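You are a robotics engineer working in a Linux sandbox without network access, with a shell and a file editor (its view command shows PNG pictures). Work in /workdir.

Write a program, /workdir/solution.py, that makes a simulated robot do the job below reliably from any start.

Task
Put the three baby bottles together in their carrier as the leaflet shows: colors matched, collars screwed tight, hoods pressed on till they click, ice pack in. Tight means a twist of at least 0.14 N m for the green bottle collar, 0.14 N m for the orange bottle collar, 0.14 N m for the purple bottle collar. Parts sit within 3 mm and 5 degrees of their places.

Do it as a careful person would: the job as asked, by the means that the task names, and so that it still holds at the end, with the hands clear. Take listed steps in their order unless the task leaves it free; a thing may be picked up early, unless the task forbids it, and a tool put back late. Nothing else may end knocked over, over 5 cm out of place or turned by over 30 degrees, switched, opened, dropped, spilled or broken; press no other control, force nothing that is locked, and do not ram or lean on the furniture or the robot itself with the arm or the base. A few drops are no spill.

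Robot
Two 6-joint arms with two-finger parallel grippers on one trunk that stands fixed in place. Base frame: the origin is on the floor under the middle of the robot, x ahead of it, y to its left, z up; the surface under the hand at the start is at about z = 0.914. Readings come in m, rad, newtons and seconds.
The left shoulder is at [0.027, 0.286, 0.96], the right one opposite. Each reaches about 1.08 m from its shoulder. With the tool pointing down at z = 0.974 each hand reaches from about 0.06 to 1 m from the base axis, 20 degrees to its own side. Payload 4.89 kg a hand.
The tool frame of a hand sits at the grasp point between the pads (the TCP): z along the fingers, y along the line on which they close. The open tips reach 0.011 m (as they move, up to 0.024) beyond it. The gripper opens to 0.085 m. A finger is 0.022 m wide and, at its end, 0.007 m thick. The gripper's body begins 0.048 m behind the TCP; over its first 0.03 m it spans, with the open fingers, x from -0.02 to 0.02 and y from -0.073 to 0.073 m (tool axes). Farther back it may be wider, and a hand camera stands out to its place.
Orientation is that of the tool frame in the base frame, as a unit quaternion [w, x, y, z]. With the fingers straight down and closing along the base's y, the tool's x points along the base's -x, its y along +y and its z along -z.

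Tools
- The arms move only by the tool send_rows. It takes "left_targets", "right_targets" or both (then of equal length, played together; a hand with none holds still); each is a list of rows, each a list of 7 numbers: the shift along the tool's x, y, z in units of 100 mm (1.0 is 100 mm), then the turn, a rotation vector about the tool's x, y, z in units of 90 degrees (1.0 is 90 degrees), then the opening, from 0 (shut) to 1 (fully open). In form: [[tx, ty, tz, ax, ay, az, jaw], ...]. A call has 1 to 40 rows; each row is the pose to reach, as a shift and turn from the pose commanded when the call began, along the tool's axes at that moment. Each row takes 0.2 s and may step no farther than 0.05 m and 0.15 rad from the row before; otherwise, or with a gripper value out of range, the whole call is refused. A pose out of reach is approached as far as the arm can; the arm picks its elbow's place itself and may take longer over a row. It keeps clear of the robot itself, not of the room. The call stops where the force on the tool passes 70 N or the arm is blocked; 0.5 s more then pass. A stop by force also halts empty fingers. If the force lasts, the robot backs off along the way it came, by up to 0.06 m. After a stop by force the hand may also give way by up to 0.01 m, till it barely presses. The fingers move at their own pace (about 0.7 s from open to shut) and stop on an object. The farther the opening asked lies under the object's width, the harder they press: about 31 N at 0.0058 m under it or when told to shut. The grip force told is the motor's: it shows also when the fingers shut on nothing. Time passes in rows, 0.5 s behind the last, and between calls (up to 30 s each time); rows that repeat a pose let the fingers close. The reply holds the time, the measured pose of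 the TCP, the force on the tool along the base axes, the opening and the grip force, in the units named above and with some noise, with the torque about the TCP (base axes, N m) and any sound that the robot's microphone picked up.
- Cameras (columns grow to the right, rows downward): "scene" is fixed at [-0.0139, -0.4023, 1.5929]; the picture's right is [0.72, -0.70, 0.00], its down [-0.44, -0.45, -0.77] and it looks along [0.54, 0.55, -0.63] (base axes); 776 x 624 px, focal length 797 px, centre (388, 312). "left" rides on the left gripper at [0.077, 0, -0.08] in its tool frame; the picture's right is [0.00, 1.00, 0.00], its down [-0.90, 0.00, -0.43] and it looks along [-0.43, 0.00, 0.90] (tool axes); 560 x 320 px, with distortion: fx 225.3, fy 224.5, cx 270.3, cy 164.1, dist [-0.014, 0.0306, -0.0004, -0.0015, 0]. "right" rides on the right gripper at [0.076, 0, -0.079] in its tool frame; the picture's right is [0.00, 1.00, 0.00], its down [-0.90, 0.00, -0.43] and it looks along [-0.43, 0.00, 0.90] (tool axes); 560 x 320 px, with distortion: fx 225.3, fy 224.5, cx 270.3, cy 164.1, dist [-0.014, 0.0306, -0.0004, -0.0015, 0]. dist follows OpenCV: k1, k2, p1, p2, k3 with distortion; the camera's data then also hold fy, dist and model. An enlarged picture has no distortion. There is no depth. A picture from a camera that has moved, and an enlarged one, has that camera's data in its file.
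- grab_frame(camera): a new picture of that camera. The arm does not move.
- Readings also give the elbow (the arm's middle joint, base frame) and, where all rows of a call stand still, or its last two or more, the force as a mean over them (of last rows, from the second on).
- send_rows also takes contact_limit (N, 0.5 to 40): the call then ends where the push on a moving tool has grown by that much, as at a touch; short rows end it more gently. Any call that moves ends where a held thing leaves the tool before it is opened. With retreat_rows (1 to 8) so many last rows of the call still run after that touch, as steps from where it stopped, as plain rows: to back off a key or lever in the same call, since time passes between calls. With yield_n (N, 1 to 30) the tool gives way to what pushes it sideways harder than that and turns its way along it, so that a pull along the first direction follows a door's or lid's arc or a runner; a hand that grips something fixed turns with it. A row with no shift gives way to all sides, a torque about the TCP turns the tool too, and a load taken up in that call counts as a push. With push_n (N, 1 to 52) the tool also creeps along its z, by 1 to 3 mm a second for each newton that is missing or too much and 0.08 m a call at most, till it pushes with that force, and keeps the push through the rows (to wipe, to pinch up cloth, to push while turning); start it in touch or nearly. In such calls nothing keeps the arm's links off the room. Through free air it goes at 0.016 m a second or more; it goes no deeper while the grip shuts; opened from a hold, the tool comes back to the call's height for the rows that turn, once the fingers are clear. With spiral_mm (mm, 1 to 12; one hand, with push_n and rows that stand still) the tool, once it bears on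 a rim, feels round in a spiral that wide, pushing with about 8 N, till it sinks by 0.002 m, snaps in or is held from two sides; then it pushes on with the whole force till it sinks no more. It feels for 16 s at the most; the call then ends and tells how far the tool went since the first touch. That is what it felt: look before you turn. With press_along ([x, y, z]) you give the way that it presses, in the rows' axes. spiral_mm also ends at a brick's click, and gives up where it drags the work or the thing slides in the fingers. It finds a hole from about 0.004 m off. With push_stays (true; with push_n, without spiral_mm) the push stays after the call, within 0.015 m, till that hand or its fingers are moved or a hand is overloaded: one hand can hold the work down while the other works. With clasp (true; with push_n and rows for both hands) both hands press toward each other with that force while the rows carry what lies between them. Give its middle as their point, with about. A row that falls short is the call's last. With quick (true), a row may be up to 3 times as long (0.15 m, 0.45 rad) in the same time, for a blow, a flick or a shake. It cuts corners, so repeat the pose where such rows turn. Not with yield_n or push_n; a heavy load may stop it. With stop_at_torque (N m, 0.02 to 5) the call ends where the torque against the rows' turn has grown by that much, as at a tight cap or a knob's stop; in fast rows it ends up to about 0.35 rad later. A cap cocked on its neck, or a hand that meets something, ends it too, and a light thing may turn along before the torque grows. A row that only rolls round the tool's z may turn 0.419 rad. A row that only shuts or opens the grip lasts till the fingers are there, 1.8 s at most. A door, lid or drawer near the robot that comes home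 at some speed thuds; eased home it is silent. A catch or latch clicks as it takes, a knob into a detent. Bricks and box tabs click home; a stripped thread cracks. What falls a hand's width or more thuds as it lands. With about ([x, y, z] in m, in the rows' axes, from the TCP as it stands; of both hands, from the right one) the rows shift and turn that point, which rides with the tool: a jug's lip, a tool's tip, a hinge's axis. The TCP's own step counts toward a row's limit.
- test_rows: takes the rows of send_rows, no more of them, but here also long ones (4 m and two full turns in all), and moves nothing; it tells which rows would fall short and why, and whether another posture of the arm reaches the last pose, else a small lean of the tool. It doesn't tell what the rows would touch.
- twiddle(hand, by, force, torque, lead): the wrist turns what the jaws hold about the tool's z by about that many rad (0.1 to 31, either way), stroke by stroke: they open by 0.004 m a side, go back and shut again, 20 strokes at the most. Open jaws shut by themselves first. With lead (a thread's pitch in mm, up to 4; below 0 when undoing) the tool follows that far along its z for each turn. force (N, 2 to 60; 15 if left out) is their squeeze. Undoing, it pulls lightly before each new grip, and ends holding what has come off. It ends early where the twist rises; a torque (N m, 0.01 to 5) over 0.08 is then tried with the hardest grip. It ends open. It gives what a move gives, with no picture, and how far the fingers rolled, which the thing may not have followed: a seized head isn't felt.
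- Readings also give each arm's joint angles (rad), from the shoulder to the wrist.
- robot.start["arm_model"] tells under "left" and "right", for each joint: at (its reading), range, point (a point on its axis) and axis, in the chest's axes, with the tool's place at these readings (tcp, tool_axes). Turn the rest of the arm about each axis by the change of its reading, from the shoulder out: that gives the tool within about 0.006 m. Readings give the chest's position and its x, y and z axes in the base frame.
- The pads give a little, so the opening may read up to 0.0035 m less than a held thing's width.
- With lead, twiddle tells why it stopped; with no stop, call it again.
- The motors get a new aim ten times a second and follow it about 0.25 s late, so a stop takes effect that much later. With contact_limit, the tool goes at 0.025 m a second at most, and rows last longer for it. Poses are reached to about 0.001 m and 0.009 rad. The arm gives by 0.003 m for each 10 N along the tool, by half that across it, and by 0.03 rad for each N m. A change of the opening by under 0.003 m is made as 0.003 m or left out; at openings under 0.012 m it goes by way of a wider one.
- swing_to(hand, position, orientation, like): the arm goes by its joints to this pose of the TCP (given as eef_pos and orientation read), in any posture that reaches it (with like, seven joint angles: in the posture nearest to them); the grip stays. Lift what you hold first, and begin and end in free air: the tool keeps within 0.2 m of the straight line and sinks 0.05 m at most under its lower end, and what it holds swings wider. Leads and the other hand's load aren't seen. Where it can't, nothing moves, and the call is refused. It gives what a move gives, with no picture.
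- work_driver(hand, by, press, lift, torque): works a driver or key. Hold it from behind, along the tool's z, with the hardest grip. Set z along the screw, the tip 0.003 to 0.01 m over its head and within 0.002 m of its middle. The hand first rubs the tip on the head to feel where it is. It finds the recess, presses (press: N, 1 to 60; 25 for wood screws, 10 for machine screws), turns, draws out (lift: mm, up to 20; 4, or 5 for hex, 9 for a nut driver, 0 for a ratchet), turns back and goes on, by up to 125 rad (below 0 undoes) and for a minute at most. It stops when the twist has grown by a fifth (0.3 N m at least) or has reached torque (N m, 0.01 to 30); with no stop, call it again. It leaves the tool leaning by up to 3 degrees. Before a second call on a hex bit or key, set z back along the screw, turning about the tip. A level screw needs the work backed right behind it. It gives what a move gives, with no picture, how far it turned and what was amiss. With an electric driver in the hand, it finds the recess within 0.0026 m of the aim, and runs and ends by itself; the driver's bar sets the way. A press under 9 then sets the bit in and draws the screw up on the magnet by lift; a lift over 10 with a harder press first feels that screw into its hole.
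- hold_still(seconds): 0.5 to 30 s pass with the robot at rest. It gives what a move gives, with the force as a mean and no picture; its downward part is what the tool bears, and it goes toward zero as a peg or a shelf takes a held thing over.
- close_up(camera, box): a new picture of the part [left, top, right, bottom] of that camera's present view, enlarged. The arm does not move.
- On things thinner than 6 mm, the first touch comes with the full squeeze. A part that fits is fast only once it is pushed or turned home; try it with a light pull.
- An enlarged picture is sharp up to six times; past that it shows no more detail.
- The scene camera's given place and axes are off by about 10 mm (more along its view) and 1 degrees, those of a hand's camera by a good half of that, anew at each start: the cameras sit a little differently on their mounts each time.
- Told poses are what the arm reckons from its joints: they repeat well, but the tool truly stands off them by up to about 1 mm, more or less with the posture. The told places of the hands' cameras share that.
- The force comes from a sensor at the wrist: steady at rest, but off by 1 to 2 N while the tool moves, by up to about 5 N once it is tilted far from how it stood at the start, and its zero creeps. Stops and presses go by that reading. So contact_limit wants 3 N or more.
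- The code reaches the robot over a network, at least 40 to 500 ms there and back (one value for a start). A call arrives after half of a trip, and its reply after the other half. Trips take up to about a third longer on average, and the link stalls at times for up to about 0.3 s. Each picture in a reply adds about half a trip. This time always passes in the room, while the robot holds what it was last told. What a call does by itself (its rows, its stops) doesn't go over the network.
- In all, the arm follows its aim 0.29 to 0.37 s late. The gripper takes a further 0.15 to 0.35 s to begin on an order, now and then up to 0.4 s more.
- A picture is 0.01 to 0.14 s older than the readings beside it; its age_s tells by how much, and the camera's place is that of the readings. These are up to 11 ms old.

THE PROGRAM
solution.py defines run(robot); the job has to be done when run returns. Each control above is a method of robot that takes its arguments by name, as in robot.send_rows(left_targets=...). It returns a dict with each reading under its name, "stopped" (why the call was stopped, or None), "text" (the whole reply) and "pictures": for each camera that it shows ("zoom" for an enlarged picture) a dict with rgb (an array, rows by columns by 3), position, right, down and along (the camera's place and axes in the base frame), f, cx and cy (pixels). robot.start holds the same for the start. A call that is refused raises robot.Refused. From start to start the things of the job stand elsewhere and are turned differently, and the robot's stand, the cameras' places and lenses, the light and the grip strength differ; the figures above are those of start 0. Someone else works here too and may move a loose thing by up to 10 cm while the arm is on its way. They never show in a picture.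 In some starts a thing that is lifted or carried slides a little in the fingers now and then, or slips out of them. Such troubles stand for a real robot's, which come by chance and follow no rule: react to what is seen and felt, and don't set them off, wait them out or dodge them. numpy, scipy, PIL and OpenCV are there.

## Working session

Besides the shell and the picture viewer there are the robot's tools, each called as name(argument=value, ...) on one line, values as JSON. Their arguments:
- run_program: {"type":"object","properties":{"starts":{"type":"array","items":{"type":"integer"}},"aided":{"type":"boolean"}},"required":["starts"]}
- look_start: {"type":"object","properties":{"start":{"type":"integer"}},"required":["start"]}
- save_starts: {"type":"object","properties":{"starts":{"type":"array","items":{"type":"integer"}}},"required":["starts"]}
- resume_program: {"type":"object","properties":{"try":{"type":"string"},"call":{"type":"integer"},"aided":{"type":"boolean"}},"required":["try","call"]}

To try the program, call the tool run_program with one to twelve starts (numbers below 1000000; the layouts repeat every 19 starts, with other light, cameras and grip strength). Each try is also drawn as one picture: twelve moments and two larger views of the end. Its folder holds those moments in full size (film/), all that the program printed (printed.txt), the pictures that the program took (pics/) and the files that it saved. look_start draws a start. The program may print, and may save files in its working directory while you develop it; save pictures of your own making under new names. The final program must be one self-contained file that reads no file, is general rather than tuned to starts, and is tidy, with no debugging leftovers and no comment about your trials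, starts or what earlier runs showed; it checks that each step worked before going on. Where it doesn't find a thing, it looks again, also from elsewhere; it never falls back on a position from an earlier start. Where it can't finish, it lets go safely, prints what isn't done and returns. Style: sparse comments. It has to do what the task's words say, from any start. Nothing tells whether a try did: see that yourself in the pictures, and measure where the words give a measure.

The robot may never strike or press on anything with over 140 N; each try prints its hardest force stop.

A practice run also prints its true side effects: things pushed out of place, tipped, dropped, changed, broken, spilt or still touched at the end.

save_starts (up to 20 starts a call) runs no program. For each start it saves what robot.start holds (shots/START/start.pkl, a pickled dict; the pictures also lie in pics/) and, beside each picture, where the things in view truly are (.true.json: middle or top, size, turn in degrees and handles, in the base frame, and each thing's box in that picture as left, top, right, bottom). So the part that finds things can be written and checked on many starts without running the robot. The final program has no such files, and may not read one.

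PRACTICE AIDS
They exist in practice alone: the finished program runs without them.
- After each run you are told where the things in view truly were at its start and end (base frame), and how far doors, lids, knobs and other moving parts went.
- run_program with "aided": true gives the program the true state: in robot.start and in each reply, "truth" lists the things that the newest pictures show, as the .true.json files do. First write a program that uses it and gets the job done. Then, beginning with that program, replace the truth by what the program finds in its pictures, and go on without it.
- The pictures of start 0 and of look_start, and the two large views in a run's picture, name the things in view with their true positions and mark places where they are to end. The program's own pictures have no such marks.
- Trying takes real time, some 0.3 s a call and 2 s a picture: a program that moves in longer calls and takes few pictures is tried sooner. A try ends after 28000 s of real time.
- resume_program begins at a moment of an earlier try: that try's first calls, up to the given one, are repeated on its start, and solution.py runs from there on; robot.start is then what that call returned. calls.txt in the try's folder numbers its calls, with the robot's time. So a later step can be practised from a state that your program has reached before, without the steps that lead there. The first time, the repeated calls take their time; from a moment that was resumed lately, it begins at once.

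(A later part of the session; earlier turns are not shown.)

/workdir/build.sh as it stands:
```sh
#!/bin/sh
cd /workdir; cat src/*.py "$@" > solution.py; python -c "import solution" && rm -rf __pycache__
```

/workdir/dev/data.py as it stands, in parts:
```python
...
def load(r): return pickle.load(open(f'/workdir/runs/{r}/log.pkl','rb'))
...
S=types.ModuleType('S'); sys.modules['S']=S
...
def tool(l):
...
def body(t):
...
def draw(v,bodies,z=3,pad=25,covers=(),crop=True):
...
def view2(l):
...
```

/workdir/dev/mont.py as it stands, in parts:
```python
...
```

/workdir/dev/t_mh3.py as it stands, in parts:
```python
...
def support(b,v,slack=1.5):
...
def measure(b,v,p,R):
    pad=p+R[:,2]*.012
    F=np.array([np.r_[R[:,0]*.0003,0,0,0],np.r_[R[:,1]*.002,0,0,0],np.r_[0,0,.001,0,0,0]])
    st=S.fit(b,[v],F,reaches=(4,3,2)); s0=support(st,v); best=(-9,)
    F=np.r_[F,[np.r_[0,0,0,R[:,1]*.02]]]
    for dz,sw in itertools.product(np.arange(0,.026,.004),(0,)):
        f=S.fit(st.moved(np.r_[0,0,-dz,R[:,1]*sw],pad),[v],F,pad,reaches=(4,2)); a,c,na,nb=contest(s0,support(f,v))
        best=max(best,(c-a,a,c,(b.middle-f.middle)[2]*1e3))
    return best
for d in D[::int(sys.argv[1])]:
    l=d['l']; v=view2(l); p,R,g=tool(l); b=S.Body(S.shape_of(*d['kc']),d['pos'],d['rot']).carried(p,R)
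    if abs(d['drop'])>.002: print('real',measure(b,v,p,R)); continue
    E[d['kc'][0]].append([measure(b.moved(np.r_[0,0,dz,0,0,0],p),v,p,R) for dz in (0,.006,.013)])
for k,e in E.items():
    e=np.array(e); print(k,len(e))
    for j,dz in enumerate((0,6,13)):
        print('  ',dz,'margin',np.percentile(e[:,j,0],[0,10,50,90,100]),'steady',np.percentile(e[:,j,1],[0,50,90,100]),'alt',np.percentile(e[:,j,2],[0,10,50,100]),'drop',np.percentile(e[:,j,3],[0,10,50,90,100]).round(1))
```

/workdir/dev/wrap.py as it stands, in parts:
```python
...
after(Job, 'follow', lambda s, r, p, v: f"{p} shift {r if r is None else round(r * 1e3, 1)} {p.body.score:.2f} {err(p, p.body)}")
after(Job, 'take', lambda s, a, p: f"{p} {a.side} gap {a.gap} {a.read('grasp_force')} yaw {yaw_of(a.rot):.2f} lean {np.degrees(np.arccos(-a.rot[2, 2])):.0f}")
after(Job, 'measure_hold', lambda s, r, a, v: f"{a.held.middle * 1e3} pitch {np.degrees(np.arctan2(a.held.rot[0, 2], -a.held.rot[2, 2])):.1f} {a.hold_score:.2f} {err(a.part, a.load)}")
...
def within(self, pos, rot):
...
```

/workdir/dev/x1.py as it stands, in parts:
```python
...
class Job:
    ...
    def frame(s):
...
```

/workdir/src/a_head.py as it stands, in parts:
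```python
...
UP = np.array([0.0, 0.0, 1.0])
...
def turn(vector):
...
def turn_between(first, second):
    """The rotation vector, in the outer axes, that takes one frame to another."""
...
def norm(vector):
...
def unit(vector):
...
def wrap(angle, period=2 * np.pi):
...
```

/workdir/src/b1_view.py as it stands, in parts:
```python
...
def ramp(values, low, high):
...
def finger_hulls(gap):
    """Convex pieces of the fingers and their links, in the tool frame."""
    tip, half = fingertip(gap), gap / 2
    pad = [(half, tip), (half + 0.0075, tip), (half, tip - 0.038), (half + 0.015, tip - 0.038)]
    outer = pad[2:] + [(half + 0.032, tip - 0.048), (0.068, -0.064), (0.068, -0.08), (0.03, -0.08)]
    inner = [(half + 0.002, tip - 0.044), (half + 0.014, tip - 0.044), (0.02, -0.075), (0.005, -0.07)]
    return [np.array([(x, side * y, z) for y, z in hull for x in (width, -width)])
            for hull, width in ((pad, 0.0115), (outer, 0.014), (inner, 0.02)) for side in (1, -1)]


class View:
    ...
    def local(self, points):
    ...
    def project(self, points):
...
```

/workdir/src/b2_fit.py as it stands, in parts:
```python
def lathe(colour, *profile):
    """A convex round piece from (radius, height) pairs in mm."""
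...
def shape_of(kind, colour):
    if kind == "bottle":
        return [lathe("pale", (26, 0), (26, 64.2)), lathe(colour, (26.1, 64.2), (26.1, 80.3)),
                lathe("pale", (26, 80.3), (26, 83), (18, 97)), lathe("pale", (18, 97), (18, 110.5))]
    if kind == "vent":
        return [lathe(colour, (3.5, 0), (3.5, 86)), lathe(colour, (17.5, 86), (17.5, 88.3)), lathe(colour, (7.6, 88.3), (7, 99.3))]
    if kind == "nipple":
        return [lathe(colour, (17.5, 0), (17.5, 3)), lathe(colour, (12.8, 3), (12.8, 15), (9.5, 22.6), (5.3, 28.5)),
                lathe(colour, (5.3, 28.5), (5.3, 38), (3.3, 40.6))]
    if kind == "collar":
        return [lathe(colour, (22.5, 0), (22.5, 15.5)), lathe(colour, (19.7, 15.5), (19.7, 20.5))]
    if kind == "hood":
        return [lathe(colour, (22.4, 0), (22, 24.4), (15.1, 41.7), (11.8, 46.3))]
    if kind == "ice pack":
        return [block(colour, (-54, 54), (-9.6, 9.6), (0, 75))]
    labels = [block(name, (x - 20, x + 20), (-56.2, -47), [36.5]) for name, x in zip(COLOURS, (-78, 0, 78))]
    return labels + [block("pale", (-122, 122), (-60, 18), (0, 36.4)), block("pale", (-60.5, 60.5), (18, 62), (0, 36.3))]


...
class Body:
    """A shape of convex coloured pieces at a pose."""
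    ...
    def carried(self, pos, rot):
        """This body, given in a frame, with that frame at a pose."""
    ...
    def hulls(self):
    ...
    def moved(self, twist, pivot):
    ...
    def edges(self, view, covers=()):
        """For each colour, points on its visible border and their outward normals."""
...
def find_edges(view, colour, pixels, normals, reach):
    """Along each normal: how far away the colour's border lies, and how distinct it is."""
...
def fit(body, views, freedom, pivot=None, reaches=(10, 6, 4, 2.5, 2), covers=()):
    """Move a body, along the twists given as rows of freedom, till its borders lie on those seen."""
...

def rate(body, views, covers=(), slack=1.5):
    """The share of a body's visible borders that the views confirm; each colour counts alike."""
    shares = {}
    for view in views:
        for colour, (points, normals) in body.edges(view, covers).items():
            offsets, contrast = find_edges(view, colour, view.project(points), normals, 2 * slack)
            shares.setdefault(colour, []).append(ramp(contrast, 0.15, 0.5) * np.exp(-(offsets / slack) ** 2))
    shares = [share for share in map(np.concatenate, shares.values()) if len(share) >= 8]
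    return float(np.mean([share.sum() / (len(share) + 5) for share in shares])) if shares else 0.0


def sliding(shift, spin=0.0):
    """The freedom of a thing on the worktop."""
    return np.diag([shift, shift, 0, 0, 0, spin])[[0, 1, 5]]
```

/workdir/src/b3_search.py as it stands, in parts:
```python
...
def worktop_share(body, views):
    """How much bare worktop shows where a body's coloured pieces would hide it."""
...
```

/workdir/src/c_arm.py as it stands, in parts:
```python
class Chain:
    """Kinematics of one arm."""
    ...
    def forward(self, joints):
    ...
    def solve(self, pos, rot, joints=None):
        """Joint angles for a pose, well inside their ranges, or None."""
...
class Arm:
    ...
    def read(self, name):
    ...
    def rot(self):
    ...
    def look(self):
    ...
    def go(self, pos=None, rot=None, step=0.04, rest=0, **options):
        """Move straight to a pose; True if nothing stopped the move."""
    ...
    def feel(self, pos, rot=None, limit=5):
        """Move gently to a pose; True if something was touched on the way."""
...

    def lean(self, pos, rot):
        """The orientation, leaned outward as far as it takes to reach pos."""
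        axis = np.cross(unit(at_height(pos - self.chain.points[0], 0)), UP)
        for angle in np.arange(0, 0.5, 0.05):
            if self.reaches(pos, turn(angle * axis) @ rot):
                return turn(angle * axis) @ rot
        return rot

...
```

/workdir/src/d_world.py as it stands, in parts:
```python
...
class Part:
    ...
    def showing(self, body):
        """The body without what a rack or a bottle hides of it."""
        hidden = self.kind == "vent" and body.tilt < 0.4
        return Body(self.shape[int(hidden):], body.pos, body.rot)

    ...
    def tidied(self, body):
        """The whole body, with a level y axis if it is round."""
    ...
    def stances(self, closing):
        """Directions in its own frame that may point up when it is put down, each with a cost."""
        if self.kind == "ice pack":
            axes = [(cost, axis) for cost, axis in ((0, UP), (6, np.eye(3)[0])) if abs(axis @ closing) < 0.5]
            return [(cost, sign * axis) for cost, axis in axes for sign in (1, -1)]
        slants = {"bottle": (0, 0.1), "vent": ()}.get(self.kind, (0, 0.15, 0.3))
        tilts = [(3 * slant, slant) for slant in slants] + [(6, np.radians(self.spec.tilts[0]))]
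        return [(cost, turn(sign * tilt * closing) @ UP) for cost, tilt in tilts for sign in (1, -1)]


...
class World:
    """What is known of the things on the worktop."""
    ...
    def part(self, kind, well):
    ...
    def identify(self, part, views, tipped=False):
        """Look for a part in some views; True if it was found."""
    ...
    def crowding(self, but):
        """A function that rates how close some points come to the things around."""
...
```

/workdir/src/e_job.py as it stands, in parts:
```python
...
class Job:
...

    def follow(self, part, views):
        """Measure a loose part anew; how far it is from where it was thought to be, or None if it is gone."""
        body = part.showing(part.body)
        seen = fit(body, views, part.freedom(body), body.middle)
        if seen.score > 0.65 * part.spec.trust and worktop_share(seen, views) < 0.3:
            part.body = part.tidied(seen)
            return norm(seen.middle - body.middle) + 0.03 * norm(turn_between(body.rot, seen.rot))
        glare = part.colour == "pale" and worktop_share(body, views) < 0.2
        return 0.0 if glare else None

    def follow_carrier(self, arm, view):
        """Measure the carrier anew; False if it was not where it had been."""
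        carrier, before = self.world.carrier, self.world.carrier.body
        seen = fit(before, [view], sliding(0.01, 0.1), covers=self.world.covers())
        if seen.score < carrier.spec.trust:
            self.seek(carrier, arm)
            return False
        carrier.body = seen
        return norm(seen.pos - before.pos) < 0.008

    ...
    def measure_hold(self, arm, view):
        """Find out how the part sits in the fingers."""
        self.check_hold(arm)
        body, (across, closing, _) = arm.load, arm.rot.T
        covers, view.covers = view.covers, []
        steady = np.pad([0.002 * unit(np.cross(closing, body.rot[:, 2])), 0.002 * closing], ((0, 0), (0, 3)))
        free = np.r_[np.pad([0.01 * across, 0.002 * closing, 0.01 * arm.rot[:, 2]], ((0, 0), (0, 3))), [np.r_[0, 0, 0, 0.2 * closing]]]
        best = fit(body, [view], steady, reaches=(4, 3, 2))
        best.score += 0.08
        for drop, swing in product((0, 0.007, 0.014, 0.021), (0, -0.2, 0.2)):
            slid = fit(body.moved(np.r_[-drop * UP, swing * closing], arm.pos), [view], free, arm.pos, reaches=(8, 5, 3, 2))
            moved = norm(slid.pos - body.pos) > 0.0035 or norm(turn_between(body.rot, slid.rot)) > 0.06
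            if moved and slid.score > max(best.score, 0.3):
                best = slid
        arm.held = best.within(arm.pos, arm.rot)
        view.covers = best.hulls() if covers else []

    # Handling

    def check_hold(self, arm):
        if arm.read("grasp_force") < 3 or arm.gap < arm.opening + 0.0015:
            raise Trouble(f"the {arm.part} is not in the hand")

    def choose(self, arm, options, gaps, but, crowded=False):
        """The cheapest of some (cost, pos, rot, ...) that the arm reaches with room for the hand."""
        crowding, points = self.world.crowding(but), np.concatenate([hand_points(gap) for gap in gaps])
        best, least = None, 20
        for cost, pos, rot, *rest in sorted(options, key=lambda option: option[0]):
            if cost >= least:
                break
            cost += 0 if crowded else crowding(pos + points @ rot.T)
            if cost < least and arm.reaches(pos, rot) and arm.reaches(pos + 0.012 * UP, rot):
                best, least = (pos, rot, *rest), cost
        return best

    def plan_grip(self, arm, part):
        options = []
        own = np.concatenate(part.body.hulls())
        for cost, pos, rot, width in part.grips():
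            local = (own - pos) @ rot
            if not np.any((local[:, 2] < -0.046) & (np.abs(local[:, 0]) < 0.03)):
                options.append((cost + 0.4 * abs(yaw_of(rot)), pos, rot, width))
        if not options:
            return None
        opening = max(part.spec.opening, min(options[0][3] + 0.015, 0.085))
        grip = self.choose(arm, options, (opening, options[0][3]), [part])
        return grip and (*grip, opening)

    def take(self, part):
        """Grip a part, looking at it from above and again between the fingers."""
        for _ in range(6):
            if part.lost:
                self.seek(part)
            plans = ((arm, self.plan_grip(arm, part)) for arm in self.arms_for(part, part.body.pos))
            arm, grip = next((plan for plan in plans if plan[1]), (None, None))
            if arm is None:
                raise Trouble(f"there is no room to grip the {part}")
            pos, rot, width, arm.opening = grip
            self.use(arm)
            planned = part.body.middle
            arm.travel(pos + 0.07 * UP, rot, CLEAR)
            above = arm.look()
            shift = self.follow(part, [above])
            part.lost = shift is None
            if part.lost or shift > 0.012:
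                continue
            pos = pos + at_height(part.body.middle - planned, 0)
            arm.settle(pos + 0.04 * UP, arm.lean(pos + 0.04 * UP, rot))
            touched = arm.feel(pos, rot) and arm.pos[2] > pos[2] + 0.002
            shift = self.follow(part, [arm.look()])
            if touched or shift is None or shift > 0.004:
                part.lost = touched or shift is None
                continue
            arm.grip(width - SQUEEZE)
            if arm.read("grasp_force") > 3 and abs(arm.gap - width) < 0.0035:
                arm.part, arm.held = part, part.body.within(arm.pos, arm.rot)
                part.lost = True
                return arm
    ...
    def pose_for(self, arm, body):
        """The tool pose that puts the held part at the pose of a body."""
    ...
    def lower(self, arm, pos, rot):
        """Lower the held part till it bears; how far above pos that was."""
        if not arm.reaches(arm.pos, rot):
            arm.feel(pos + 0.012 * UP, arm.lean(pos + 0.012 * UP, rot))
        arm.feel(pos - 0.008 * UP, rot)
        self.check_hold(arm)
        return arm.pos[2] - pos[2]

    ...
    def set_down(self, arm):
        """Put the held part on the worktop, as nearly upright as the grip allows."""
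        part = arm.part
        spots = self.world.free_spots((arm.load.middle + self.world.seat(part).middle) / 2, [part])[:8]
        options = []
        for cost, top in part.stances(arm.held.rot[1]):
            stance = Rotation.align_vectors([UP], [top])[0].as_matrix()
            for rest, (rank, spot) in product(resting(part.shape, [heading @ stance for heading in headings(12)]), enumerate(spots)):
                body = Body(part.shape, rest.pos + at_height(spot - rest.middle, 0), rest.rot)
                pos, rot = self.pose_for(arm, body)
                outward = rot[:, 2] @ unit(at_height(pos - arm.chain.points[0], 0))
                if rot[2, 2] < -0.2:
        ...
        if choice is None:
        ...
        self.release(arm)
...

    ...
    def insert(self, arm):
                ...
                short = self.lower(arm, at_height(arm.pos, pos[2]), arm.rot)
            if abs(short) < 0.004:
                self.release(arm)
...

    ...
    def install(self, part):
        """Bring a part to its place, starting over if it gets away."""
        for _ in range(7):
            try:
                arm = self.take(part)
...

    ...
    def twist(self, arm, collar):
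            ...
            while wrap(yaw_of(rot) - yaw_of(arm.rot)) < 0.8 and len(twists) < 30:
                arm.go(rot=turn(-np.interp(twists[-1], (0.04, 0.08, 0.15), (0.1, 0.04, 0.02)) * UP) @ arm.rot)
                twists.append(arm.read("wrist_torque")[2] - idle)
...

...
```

```bash
cd /workdir/dev; python - <<'E'
s=open('t_mh3.py').read()
s=s.replace("np.arange(0,.026,.004),(0,))","np.arange(0,.026,.005),(0,.15,-.15,.3,-.3))").replace("R[:,1]*.02","R[:,1]*.05")
s=s.replace("best=max(best,(c-a,a,c,(b.middle-f.middle)[2]*1e3))","sw=S.turn_between(b.rot,f.rot)@R[:,1]\n        if abs(sw)>.07: best=max(best,(c-a,a,c,np.degrees(sw)))\n        else: flat=max(flat,c-a)")
s=s.replace("best=(-9,)","best=(-9,0,0,0); flat=0").replace("return best","return (best[0]-flat,*best[1:])")
s=s.replace("b.moved(np.r_[0,0,dz,0,0,0],p),v,p,R) for dz in (0,.006,.013)","b.moved(np.r_[0,0,dz,R[:,1]*sw],p+R[:,2]*.012),v,p,R) for dz,sw in ((0,0),(0.01,0),(0,.25))").replace("enumerate((0,6,13))","enumerate(('same','drop','swing'))").replace("'drop',np","'swing',np")
s=s.replace("for d in D[::int(sys.argv[1])]:","for d in D[::3]+[d for d in D if d['kc'][0]=='ice pack']:")
open('t_mh4.py','w').write(s)
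E
time python t_mh4.py; python - <<'E'
from data import *
D=pickle.load(open('cache/held.pkl','rb')); ims=[]
for d in [d for d in D if d['kc'][0]=='ice pack'][:3]+[d for d in D if d['kc'][0]=='hood'][:40:14]:
    l=d['l']; v=view2(l); p,R,g=tool(l); b=S.Body(S.shape_of(*d['kc']),d['pos'],d['rot']).carried(p,R)
    ims.append(draw(v,[b],z=2,crop=False)[:,280:840])
cv2.imwrite('/tmp/a.png',np.vstack([np.hstack(ims[:3]),np.hstack(ims[3:])]))
E
```

```text
real (np.float64(-0.1058109762938686), np.float64(0.020207259906786804), np.float64(0.3712021275934319), np.float64(7.119801132073864))
bottle 31
   same margin [-0.92 -0.59 -0.28 -0.13  0.02] steady [0.04 0.31 0.55 0.68] alt [0.   0.03 0.08 0.22] swing [-14.2   4.6   5.9   8.9  19. ]
   drop margin [-0.78 -0.52 -0.29 -0.08 -0.06] steady [0.01 0.07 0.2  0.31] alt [0.23 0.32 0.37 0.6 ] swing [-19.  -16.   -4.3   6.1   7.1]
   swing margin [0.14 0.2  0.28 0.57 0.77] steady [0.   0.03 0.07 0.14] alt [0.27 0.3  0.39 0.8 ] swing [-15.2 -14.3 -13.3 -10.7  -7.5]
vent 30
   same margin [-0.63 -0.49 -0.15  0.13  0.3 ] steady [0.   0.2  0.42 0.5 ] alt [0.   0.   0.06 0.3 ] swing [-23.7 -21.1   0.4   6.8   7.6]
   drop margin [-0.44 -0.42 -0.13  0.02  0.09] steady [0.   0.02 0.11 0.14] alt [0.37 0.4  0.55 0.83] swing [-18.6  -6.9  -4.9   7.2   8.2]
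   swing margin [0.07 0.12 0.46 0.59 0.69] steady [0.   0.03 0.12 0.15] alt [0.07 0.19 0.5  0.72] swing [-20.  -18.8 -14.5 -13.2 -11.4]
nipple 32
   same margin [-0.7  -0.18  0.04  0.21  0.23] steady [0.   0.   0.24 0.68] alt [0.   0.   0.08 0.36] swing [-19.7  -5.5   6.4  16.6  17. ]
   drop margin [-0.21 -0.16 -0.09  0.    0.07] steady [0.   0.02 0.09 0.14] alt [0.3  0.41 0.62 0.72] swing [-19.6 -14.6   5.5   9.6  10. ]
   swing margin [-0.08  0.    0.23  0.59  0.71] steady [0.   0.02 0.08 0.14] alt [0.   0.11 0.4  0.75] swing [-22.2 -17.  -12.5  16.4  17.8]
collar 28
   same margin [-0.13  0.    0.1   0.32  0.4 ] steady [0. 0. 0. 0.] alt [0.   0.   0.17 0.42] swing [-17.6 -13.   -7.9  -1.7   6.9]
   drop margin [-0.29 -0.19 -0.12 -0.06  0.04] steady [0.   0.   0.06 0.08] alt [0.61 0.68 0.77 0.82] swing [-22.5 -21.7  -9.   -7.9  -4.3]
   swing margin [0.54 0.6  0.8  0.86 0.87] steady [0.01 0.02 0.03 0.09] alt [0.62 0.76 0.83 0.89] swing [-18.8 -16.6 -15.  -11.6 -10.6]
hood 19
   same margin [-0.51 -0.25 -0.02  0.2   0.31] steady [0.   0.01 0.34 0.53] alt [0.   0.   0.2  0.32] swing [-9.5 -8.3  4.7 15.4 16.6]
   drop margin [-0.05 -0.03  0.02  0.14  0.26] steady [0.   0.02 0.07 0.08] alt [0.46 0.47 0.55 0.77] swing [-8.7 -5.3  4.9  6.4  9. ]
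   swing margin [-0.12 -0.04  0.2   0.43  0.52] steady [0.   0.01 0.09 0.21] alt [0.1  0.22 0.32 0.72] swing [-20.8 -20.3 -14.1  -9.4   7.8]
ice pack 8
   same margin [-0.43 -0.43 -0.23 -0.16 -0.15] steady [0.   0.14 0.35 0.35] alt [0.06 0.06 0.11 0.23] swing [-7.6 -7.6 -4.8 -1.7  4.1]
   drop margin [-0.24 -0.2  -0.1  -0.02  0.01] steady [0.02 0.02 0.04 0.07] alt [0.46 0.49 0.6  0.76] swing [-5.8 -5.8 -4.6  4.2  4.2]
   swing margin [0.51 0.56 0.63 0.81 0.81] steady [0.01 0.02 0.03 0.03] alt [0.54 0.59 0.7  0.87] swing [-20.2 -20.2 -17.3 -12.2 -12.2]
real	0m49.403s
user	0m49.057s
sys	0m0.857s
```

View /tmp/a.png

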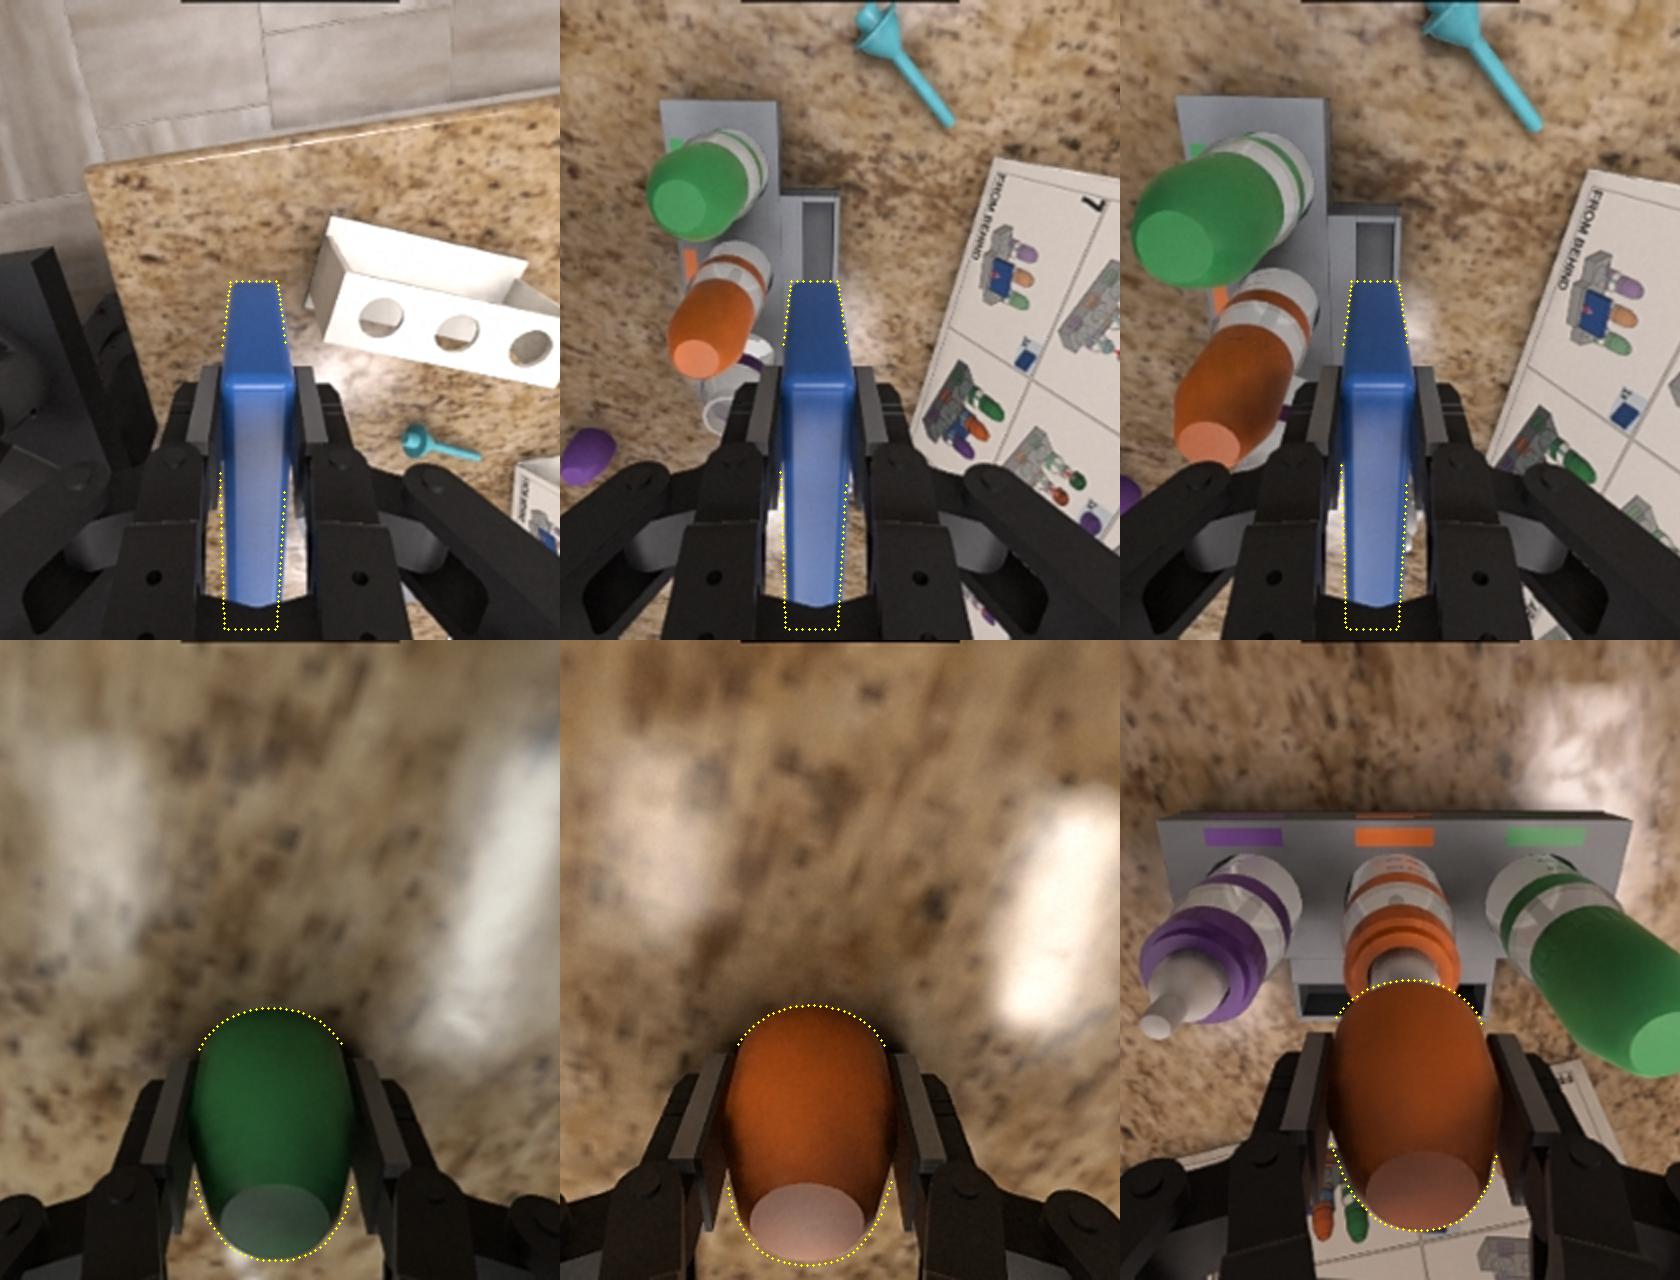

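```bash
cd /workdir/dev; cat > t_v.py <<'E'
from data import *
L=load('016_start21'); ims=[]
ls=[l for l in L if 245<l['n']<262]
vs=[view2(l) for l in ls]
P=S.Part('vent','teal','purple'); W=S.World(); print(W.identify(P,vs[:5],True),P.body.score,P.body.pos,[l['tag'] for l in ls])
for v in vs[-3:]:
    im=draw(v,[P.body],z=5,pad=14); ims.append(cv2.resize(im,(600,int(600*im.shape[0]/im.shape[1])))[:900])
H=max(i.shape[0] for i in ims); cv2.imwrite('/tmp/a.png',np.hstack([np.pad(i,((0,H-i.shape[0]),(0,0),(0,0))) for i in ims]))
E
python t_v.py
```

```text
True 0.7019963 [0.63 0.3  0.92] ['look_round<seek<take', 'look_round<seek<take', 'take<install', 'take<install']
```

View /tmp/a.png

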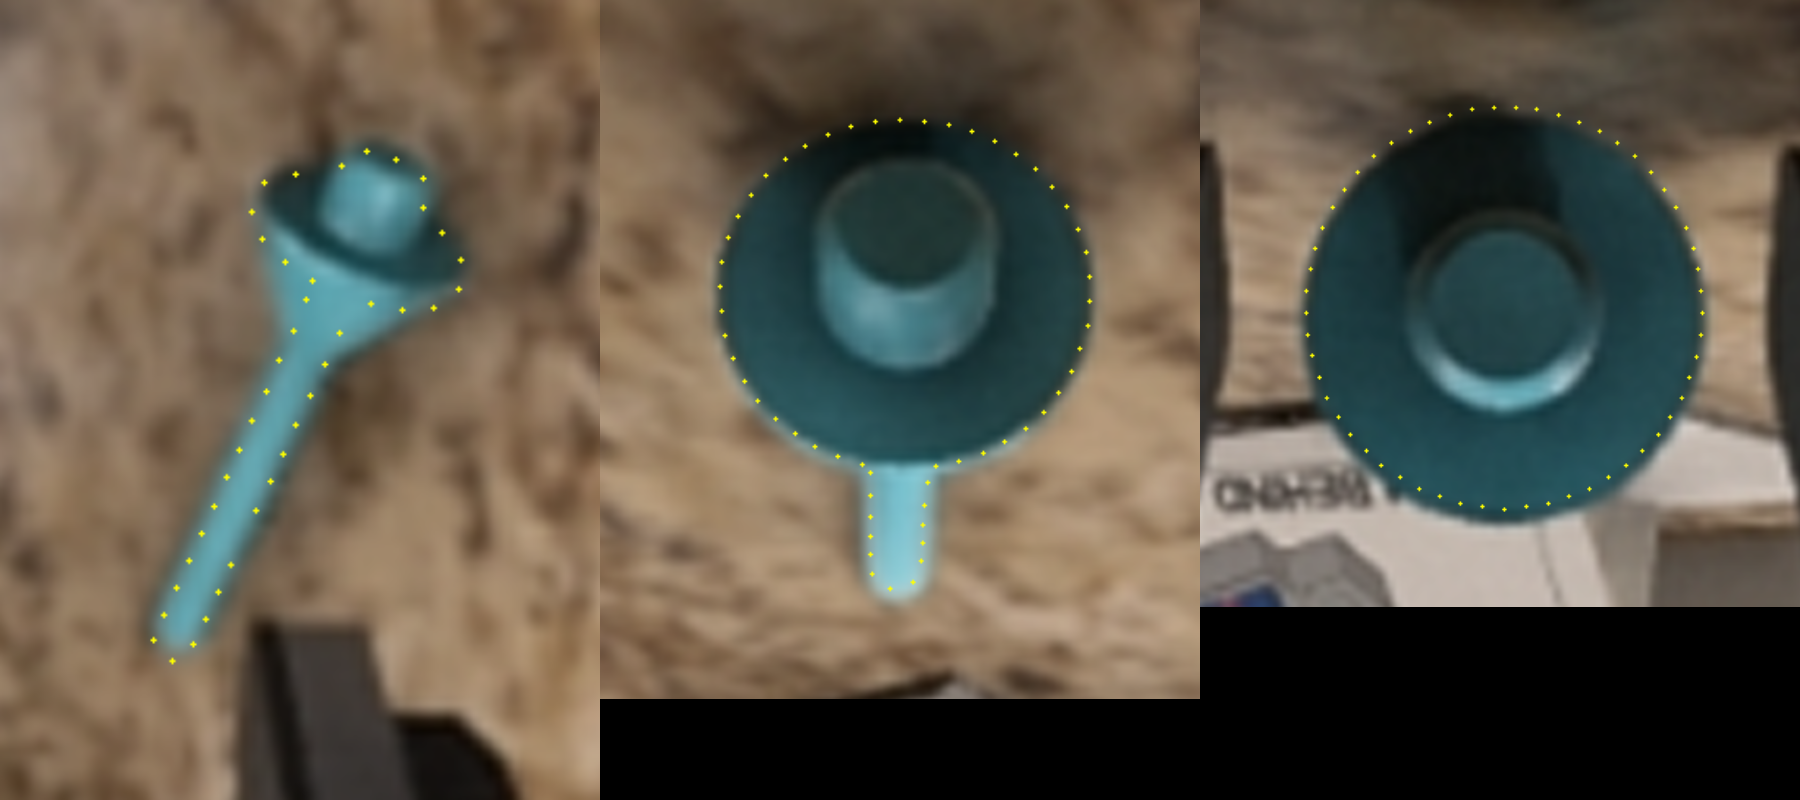

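```bash
cd /workdir/dev; python - <<'E'
from data import *
L=load('016_start21'); l=[x for x in L if x['n']==231][0]
st=pickle.load(open('/workdir/shots/2/start.pkl','rb')); C=S.Chain(st,'left'); q=np.array(l['now']['left_joint angles'])[S.Chain.USED]
p,R,P,A=C.forward(q); np.set_printoptions(precision=3); print(q,p,R[:,2]); print(P); print(A); print(l['now']['left_elbow'])
p,R,P,A=C.forward(C.home); print(p,P,A,sep='\n')
E
ls /workdir/runs/016_start21/film; grep -n "" /workdir/runs/016_start21/calls.txt | sed -n '230,236p' | cut -c1-200
```

```text
[-0.733  0.079  2.728  3.594  0.435  2.407] [0.523 0.361 1.012] [ 0.829 -0.474 -0.297]
[[0.06  0.42  0.96 ]
 [0.152 0.317 0.96 ]
 [0.09  0.437 1.384]
 [0.185 0.523 1.014]
 [0.27  0.429 1.014]
 [0.406 0.429 1.055]]
[[ 0.     0.    -1.   ]
 [-0.669  0.743  0.   ]
 [-0.669  0.743 -0.   ]
 [ 0.669 -0.743 -0.   ]
 [ 0.525  0.472  0.708]
 [-0.829  0.474  0.297]]
[0.0902, 0.4371, 1.3839]
[0.483 0.285 1.232]
[[0.06  0.42  0.96 ]
 [0.059 0.282 0.96 ]
 [0.002 0.413 1.381]
 [0.383 0.412 1.474]
 [0.383 0.285 1.474]
 [0.483 0.285 1.374]]
[[ 0.     0.    -1.   ]
 [ 0.003  1.     0.   ]
 [ 0.003  1.     0.   ]
 [-0.003 -1.     0.   ]
 [ 1.    -0.003 -0.   ]
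 [ 0.     0.     1.   ]]
00_0s.png
01_35s.png
02_86s.png
03_124s.png
04_179s.png
05_308s.png
06_429s.png
07_656s.png
08_768s.png
09_900s.png
10_1115s.png
11_1252s.png
230:230 349.4 s send_rows
231:231 349.5 s grab_frame
232:232 350.9 s send_rows
233:233 352.7 s send_rows
234:234 354.2 s send_rows
235:235 356.1 s send_rows
236:236 358.6 s send_rows
```

```bash
cd /workdir; cat > dev/ed.py <<'E'
class F:
    def __init__(s,name): s.p=name if '/' in name else __import__('glob').glob(f'/workdir/src/{name}*.py')[0]; s.s=open(s.p).read()
    def rep(s,a,b):
        assert s.s.count(a)>=1,a
        s.s=s.s.replace(a,b); s.save(); return s
    def span(s,a,b,t):
        i=s.s.index(a); j=s.s.index(b,i+1) if b else len(s.s); s.s=s.s[:i]+t+s.s[j:]; s.save(); return s
    def save(s): open(s.p,'w').write(s.s)
E
cd dev; python - <<'E'
from ed import F
f=F('b1')
f.rep('''"""Convex pieces of the fingers and their links, in the tool frame."""''','''"""Convex pieces of the fingers, their links and the palm, in the tool frame."""''')
f.rep('''    return [np.array([(x, side * y, z) for y, z in hull for x in (width, -width)])
            for hull, width in ((pad, 0.0115), (outer, 0.014), (inner, 0.02)) for side in (1, -1)]''','''    palm = [(0, -0.049), (0.03, -0.049), (0, -0.06), (0.03, -0.06)]
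    return [np.array([(x, side * y, z) for y, z in hull for x in (width, -width)])
            for hull, width in ((pad, 0.0115), (outer, 0.014), (inner, 0.02), (palm, 0.029)) for side in (1, -1)]''')
f=F('b2')
f.rep('''[lathe(colour, (3.5, 0), (3.5, 86)), lathe(colour, (17.5, 86), (17.5, 88.3)), lathe(colour, (7.6, 88.3), (7, 99.3))]''',
'''[lathe(colour, (3.7, 0), (3.7, 64)), lathe(colour, (3.7, 64), (15, 86)),
                lathe(colour, (17.5, 86), (17.5, 88.3)), lathe(colour, (7.6, 88.3), (7, 99.3))]''')
f.span("def rate(","def sliding",'''def support(body, view, covers=(), slack=1.5):
    """For each colour, rows of a pixel on a body's border and how well the view confirms it."""
    for colour, (points, normals) in body.edges(view, covers).items():
        pixels = view.project(points)
        offsets, contrast = find_edges(view, colour, pixels, normals, 2 * slack)
        yield colour, np.c_[pixels, ramp(contrast, 0.15, 0.5) * np.exp(-(offsets / slack) ** 2)]


def rate(body, views, covers=(), slack=1.5):
    """The share of a body's visible borders that the views confirm; each colour counts alike."""
    shares = {}
    for view in views:
        for colour, rows in support(body, view, covers, slack):
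            shares.setdefault(colour, []).extend(rows[:, 2])
    shares = [sum(share) / (len(share) + 5) for share in shares.values() if len(share) >= 8]
    return float(np.mean(shares)) if shares else 0.0


def advantage(body, rival, view):
    """How much better a view confirms a body than its rival, where their borders differ."""
    ours, theirs = (np.vstack([np.zeros((0, 3))] + [rows for _, rows in support(one, view)]) for one in (body, rival))
    apart = norm(ours[:, None, :2] - theirs[:, :2]) > 2.7
    ours, theirs = ours[apart.all(1), 2], theirs[apart.all(0), 2]
    return ours.sum() / (len(ours) + 3) - theirs.sum() / (len(theirs) + 3)


''')
f=F('c_')
f.rep('''    def lean(self, pos, rot):''','''    def links(self, pos, rot):
        """Points round the lower side of the forearm and the wrist."""
        joints = np.vstack([self.chain.forward(self.chain.solve(pos, rot))[2][2:5], pos - 0.242 * rot[:, 2]])
        skin = 0.055 * unit(np.array([way for way in product((-1, 0, 1), (-1, 0, 1), (-1, 0)) if any(way)]))
        return (np.linspace(joints[:-1], joints[1:], 8).reshape(-1, 1, 3) + skin).reshape(-1, 3)

    def lean(self, pos, rot):''')
f=F('d_')
f.rep("self.shape[int(hidden):]","self.shape[2 * hidden:]")
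f.rep('''        slants = {"bottle": (0, 0.1), "vent": ()}.get(self.kind, (0, 0.15, 0.3))
''','''        if self.kind == "vent":
            return []
        slants = (0, 0.1) if self.kind == "bottle" else (0, 0.15, 0.3)
''')
f=F('e_')
f.span("        body = part.showing(part.body)\n        seen = fit(body, views","    def follow_carrier",'''        body = part.showing(part.body)
        near = fit(body, [view], 0.1 * part.freedom(body), body.middle, reaches=(4, 3, 2))
        seen = fit(body, [view], part.freedom(body), body.middle)
        if advantage(seen, near, view) < 0.25:
            seen = near
        if seen.score > 0.65 * part.spec.trust and worktop_share(seen, [view]) < 0.3:
            part.body = part.tidied(seen)
            return norm(seen.middle - body.middle) + 0.03 * norm(turn_between(body.rot, seen.rot))
        glare = part.colour == "pale" and worktop_share(body, [view]) < 0.2
        return 0.0 if glare else None

''')
f.rep("def follow(self, part, views)","def follow(self, part, view)").rep("self.follow(part, [above])","self.follow(part, arm.look())").rep("            above = arm.look()\n","").rep("self.follow(part, [arm.look()])","self.follow(part, arm.look())")
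f.span("        body, (across, closing, _) = arm.load","    # Handling",'''        across, closing, along = arm.rot.T
        pads, view.covers = arm.pos + 0.012 * along, []
        freedom = np.array([np.r_[0.0003 * across, 0, 0, 0], np.r_[0.002 * closing, 0, 0, 0],
                            np.r_[0.001 * UP, 0, 0, 0], np.r_[0, 0, 0, 0.05 * closing]])
        best = steady = fit(arm.load, [view], freedom[:3], reaches=(4, 3, 2))
        lead = 0.15
        for drop, swing in product(np.arange(0, 0.026, 0.005), (0, -0.15, 0.15, -0.3, 0.3)):
            guess = steady.moved(np.r_[-drop * UP, swing * closing], pads)
            slid = fit(guess, [view], freedom[:3 + bool(swing)], pads, reaches=(4, 2))
            gain = advantage(slid, steady, view) - 0.35 * bool(swing)
            if gain > lead:
                best, lead = slid, gain
        arm.held = best.within(arm.pos, arm.rot)
        view.covers = best.hulls()

''')
f.rep('''                best, least = (pos, rot, *rest), cost
''','''                cost += crowding(arm.links(pos, rot))
                if cost < least:
                    best, least = (pos, rot, *rest), cost
''')
f.rep("(local[:, 2] < -0.046)","(local[:, 2] < -0.046)")
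f.rep('''        options = []
        for cost, top in part.stances''','''        options = [(12, *self.pose_for(arm, part.body), part.body)]
        for cost, top in part.stances''')
f.rep('"""Put the held part on the worktop, as nearly upright as the grip allows."""','"""Put the held part down as nearly upright as the grip allows, or else back where it was."""')
f.rep("arm.feel(pos - 0.008 * UP, rot)","arm.feel(pos - 0.014 * UP, rot)")
f.rep("if abs(short) < 0.004:","if -0.012 < short < 0.004:")
f.rep("arm.go(rot=turn(-np.interp(twists[-1], (0.04, 0.08, 0.15), (0.1, 0.04, 0.02)) * UP) @ arm.rot)",
"""step = np.interp(twists[-1], (0.04, 0.08, 0.15), (0.1, 0.04, 0.02)) if len(twists) > 2 else 0.02
                arm.go(rot=turn(-step * UP) @ arm.rot)""")
f.rep("for _ in range(6):\n            if part.lost","for _ in range(5):\n            if part.lost").rep("for _ in range(7):\n            try","for _ in range(6):\n            try")
F('/workdir/dev/wrap.py').rep("np.arccos(-a.rot[2, 2])","np.arccos(min(1, -a.rot[2, 2]))")
E
cat > t_fol.py <<'E'
from data import *
for r in ('016_start21','016_start31'):
    L=load(r); J=S.Job.__new__(S.Job); out=[]
    if r.endswith('21'):
        P=S.Part('vent','teal','purple'); S.World().identify(P,[view2(l) for l in L if 238<l['n']<255],True); print(P.body.score,P.body.middle*1e3)
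        for l in L:
            if 255<l['n']<330 and l['tag'].startswith('take'): s=J.follow(P,view2(l)); out.append(f"{s and round(s*1e3,1)}/{P.body.score:.2f}")
        print(*out)
E
python t_fol.py; python fake.py 13 | cut -c1-250
```

```text
0.7808397 [583.59 331.18 925.6 ]
1.1/0.86 1.6/0.54 2.2/0.81 0.9/0.87 2.7/0.47 2.8/0.84 0.4/0.87 1.9/0.50 1.9/0.86 1.8/0.50 1.7/0.87 2.3/0.52 2.2/0.80 0.8/0.86 1.6/0.50
013_start3 1 bl-0/0 bl-0/-45 bl-0/-45 vl-0/0 vl-0/0 vl-0/0 nl-0/0 nr-0/0 nr-30/-0 cl-0/0 cr-0/0 cr30/0 hl-0/0 hr-0/0 hr-0/0 il59/-90
014_start0 0 bl-0/-0 bl-0/-45 bl-0/45 vl-0/-0 vl-0/-0 vl-0/-0 nr-0/-0 nr-0/-0 nr-0/-0 cr-0/-0 cr-0/-0 cr-0/-0 hr-0/-0 hr-0/-45 hr-0/-0 il88/-90
014_start1 0 bl-0/0 bl-0/-45 bl-0/-45 vl-0/0 vl-0/0 vl-0/0 nr-0/0 nr-0/0 nr-0/0 cr-0/0 cr-0/0 cr-0/0 hr-0/0 hr-0/0 hr-0/0 il87/-90
014_start2 1 bl-0/0 bl-30/-45 bl-0/45 vl-0/0 vl-0/0 vl-0/0 nr-15/-0 nr-0/0 nr-0/0 cr-0/0 cr-0/0 cr-0/0 hr-0/0 hr-0/0 hr-0/0 il-98/90
014_start4 0 bl-0/0 bl-30/45 bl-0/-45 vl-0/0 vl-0/0 vl-0/0 nr60/-0 nr-0/0 nr-0/0 cr-0/0 cr-0/0 cr-0/0 hr-0/0 hr-0/-45 hr-0/0 il-87/90
014_start5 0 bl-0/-0 bl-0/-45 bl-0/45 vl-0/-0 vl-0/-0 vl-0/-0 nr-0/-0 nr-0/-0 nr-0/-0 cr-0/-0 cr-30/-0 cr30/-0 hr-0/-0 hr-0/-0 hr-0/-0 il-74/90
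014_start6 1 bl-0/0 bl-0/-45 bl-0/-60 vl-0/0 vl-0/0 vl-0/0 nl30/0 nr-0/0 nr-0/0 cl-0/0 cr30/0 cr-0/0 hl-0/0 hr-0/-45 hr-0/0 il87/-90
014_start7 1 bl-0/-0 bl-0/45 bl-0/60 vl-0/-0 vl-0/-0 vl-0/-0 nl15/0 nr-0/-0 nr30/-0 cl-0/-0 cr-30/-0 cr-0/-0 hl-0/-0 hr-0/-0 hr-0/-45 il-69/90
014_start9 1 bl-0/0 bl-0/-45 bl-0/-45 vl-0/0 vl-0/0 vl-0/0 nl-0/0 nr-0/0 nr-0/0 cl-0/0 cr-0/0 cr-45/0 hl-0/0 hr-0/0 hr-0/-45 il-90/90
014_start12 1 bl-60/0 bl-0/-60 bl-0/-45 vl-0/0 vl-0/0 vl-0/0 nl-0/0 nr-0/0 nr-0/0 cl-0/0 cr-0/0 cr-0/0 hl-0/0 hr-0/0 hr-0/-45 il-78/90
014_start14 0 bl-0/0 bl-0/-45 bl-0/-45 vl-0/0 vl-0/0 vl-0/0 nr-0/0 nr-0/0 nr-0/0 cr-15/-0 cr-0/0 cr-15/-0 hr-0/0 hr-0/-45 hr-0/-45 il-87/90
014_start15 1 bl-0/0 bl-15/45 bl-0/-45 vl-0/0 vl-0/0 vl-0/0 nr-0/0 nr-0/0 nr-0/0 cr-0/0 cr-0/0 cr-45/-0 hr-0/0 hr-0/0 hr-0/0 il-87/90
014_start18 1 bl-0/-0 bl-0/-45 bl30/-45 vl-0/-0 vl-0/-0 vl-0/-0 nr-0/-0 nr-0/-0 nr-0/-0 cr-0/-0 cr-0/-0 cr-0/-0 hr-0/-0 hr15/0 hr-0/-0 il-75/90
```

```bash
cd /workdir; ./build.sh dev/wrap.py; python -c "import solution"
```

```text
(no output)
```

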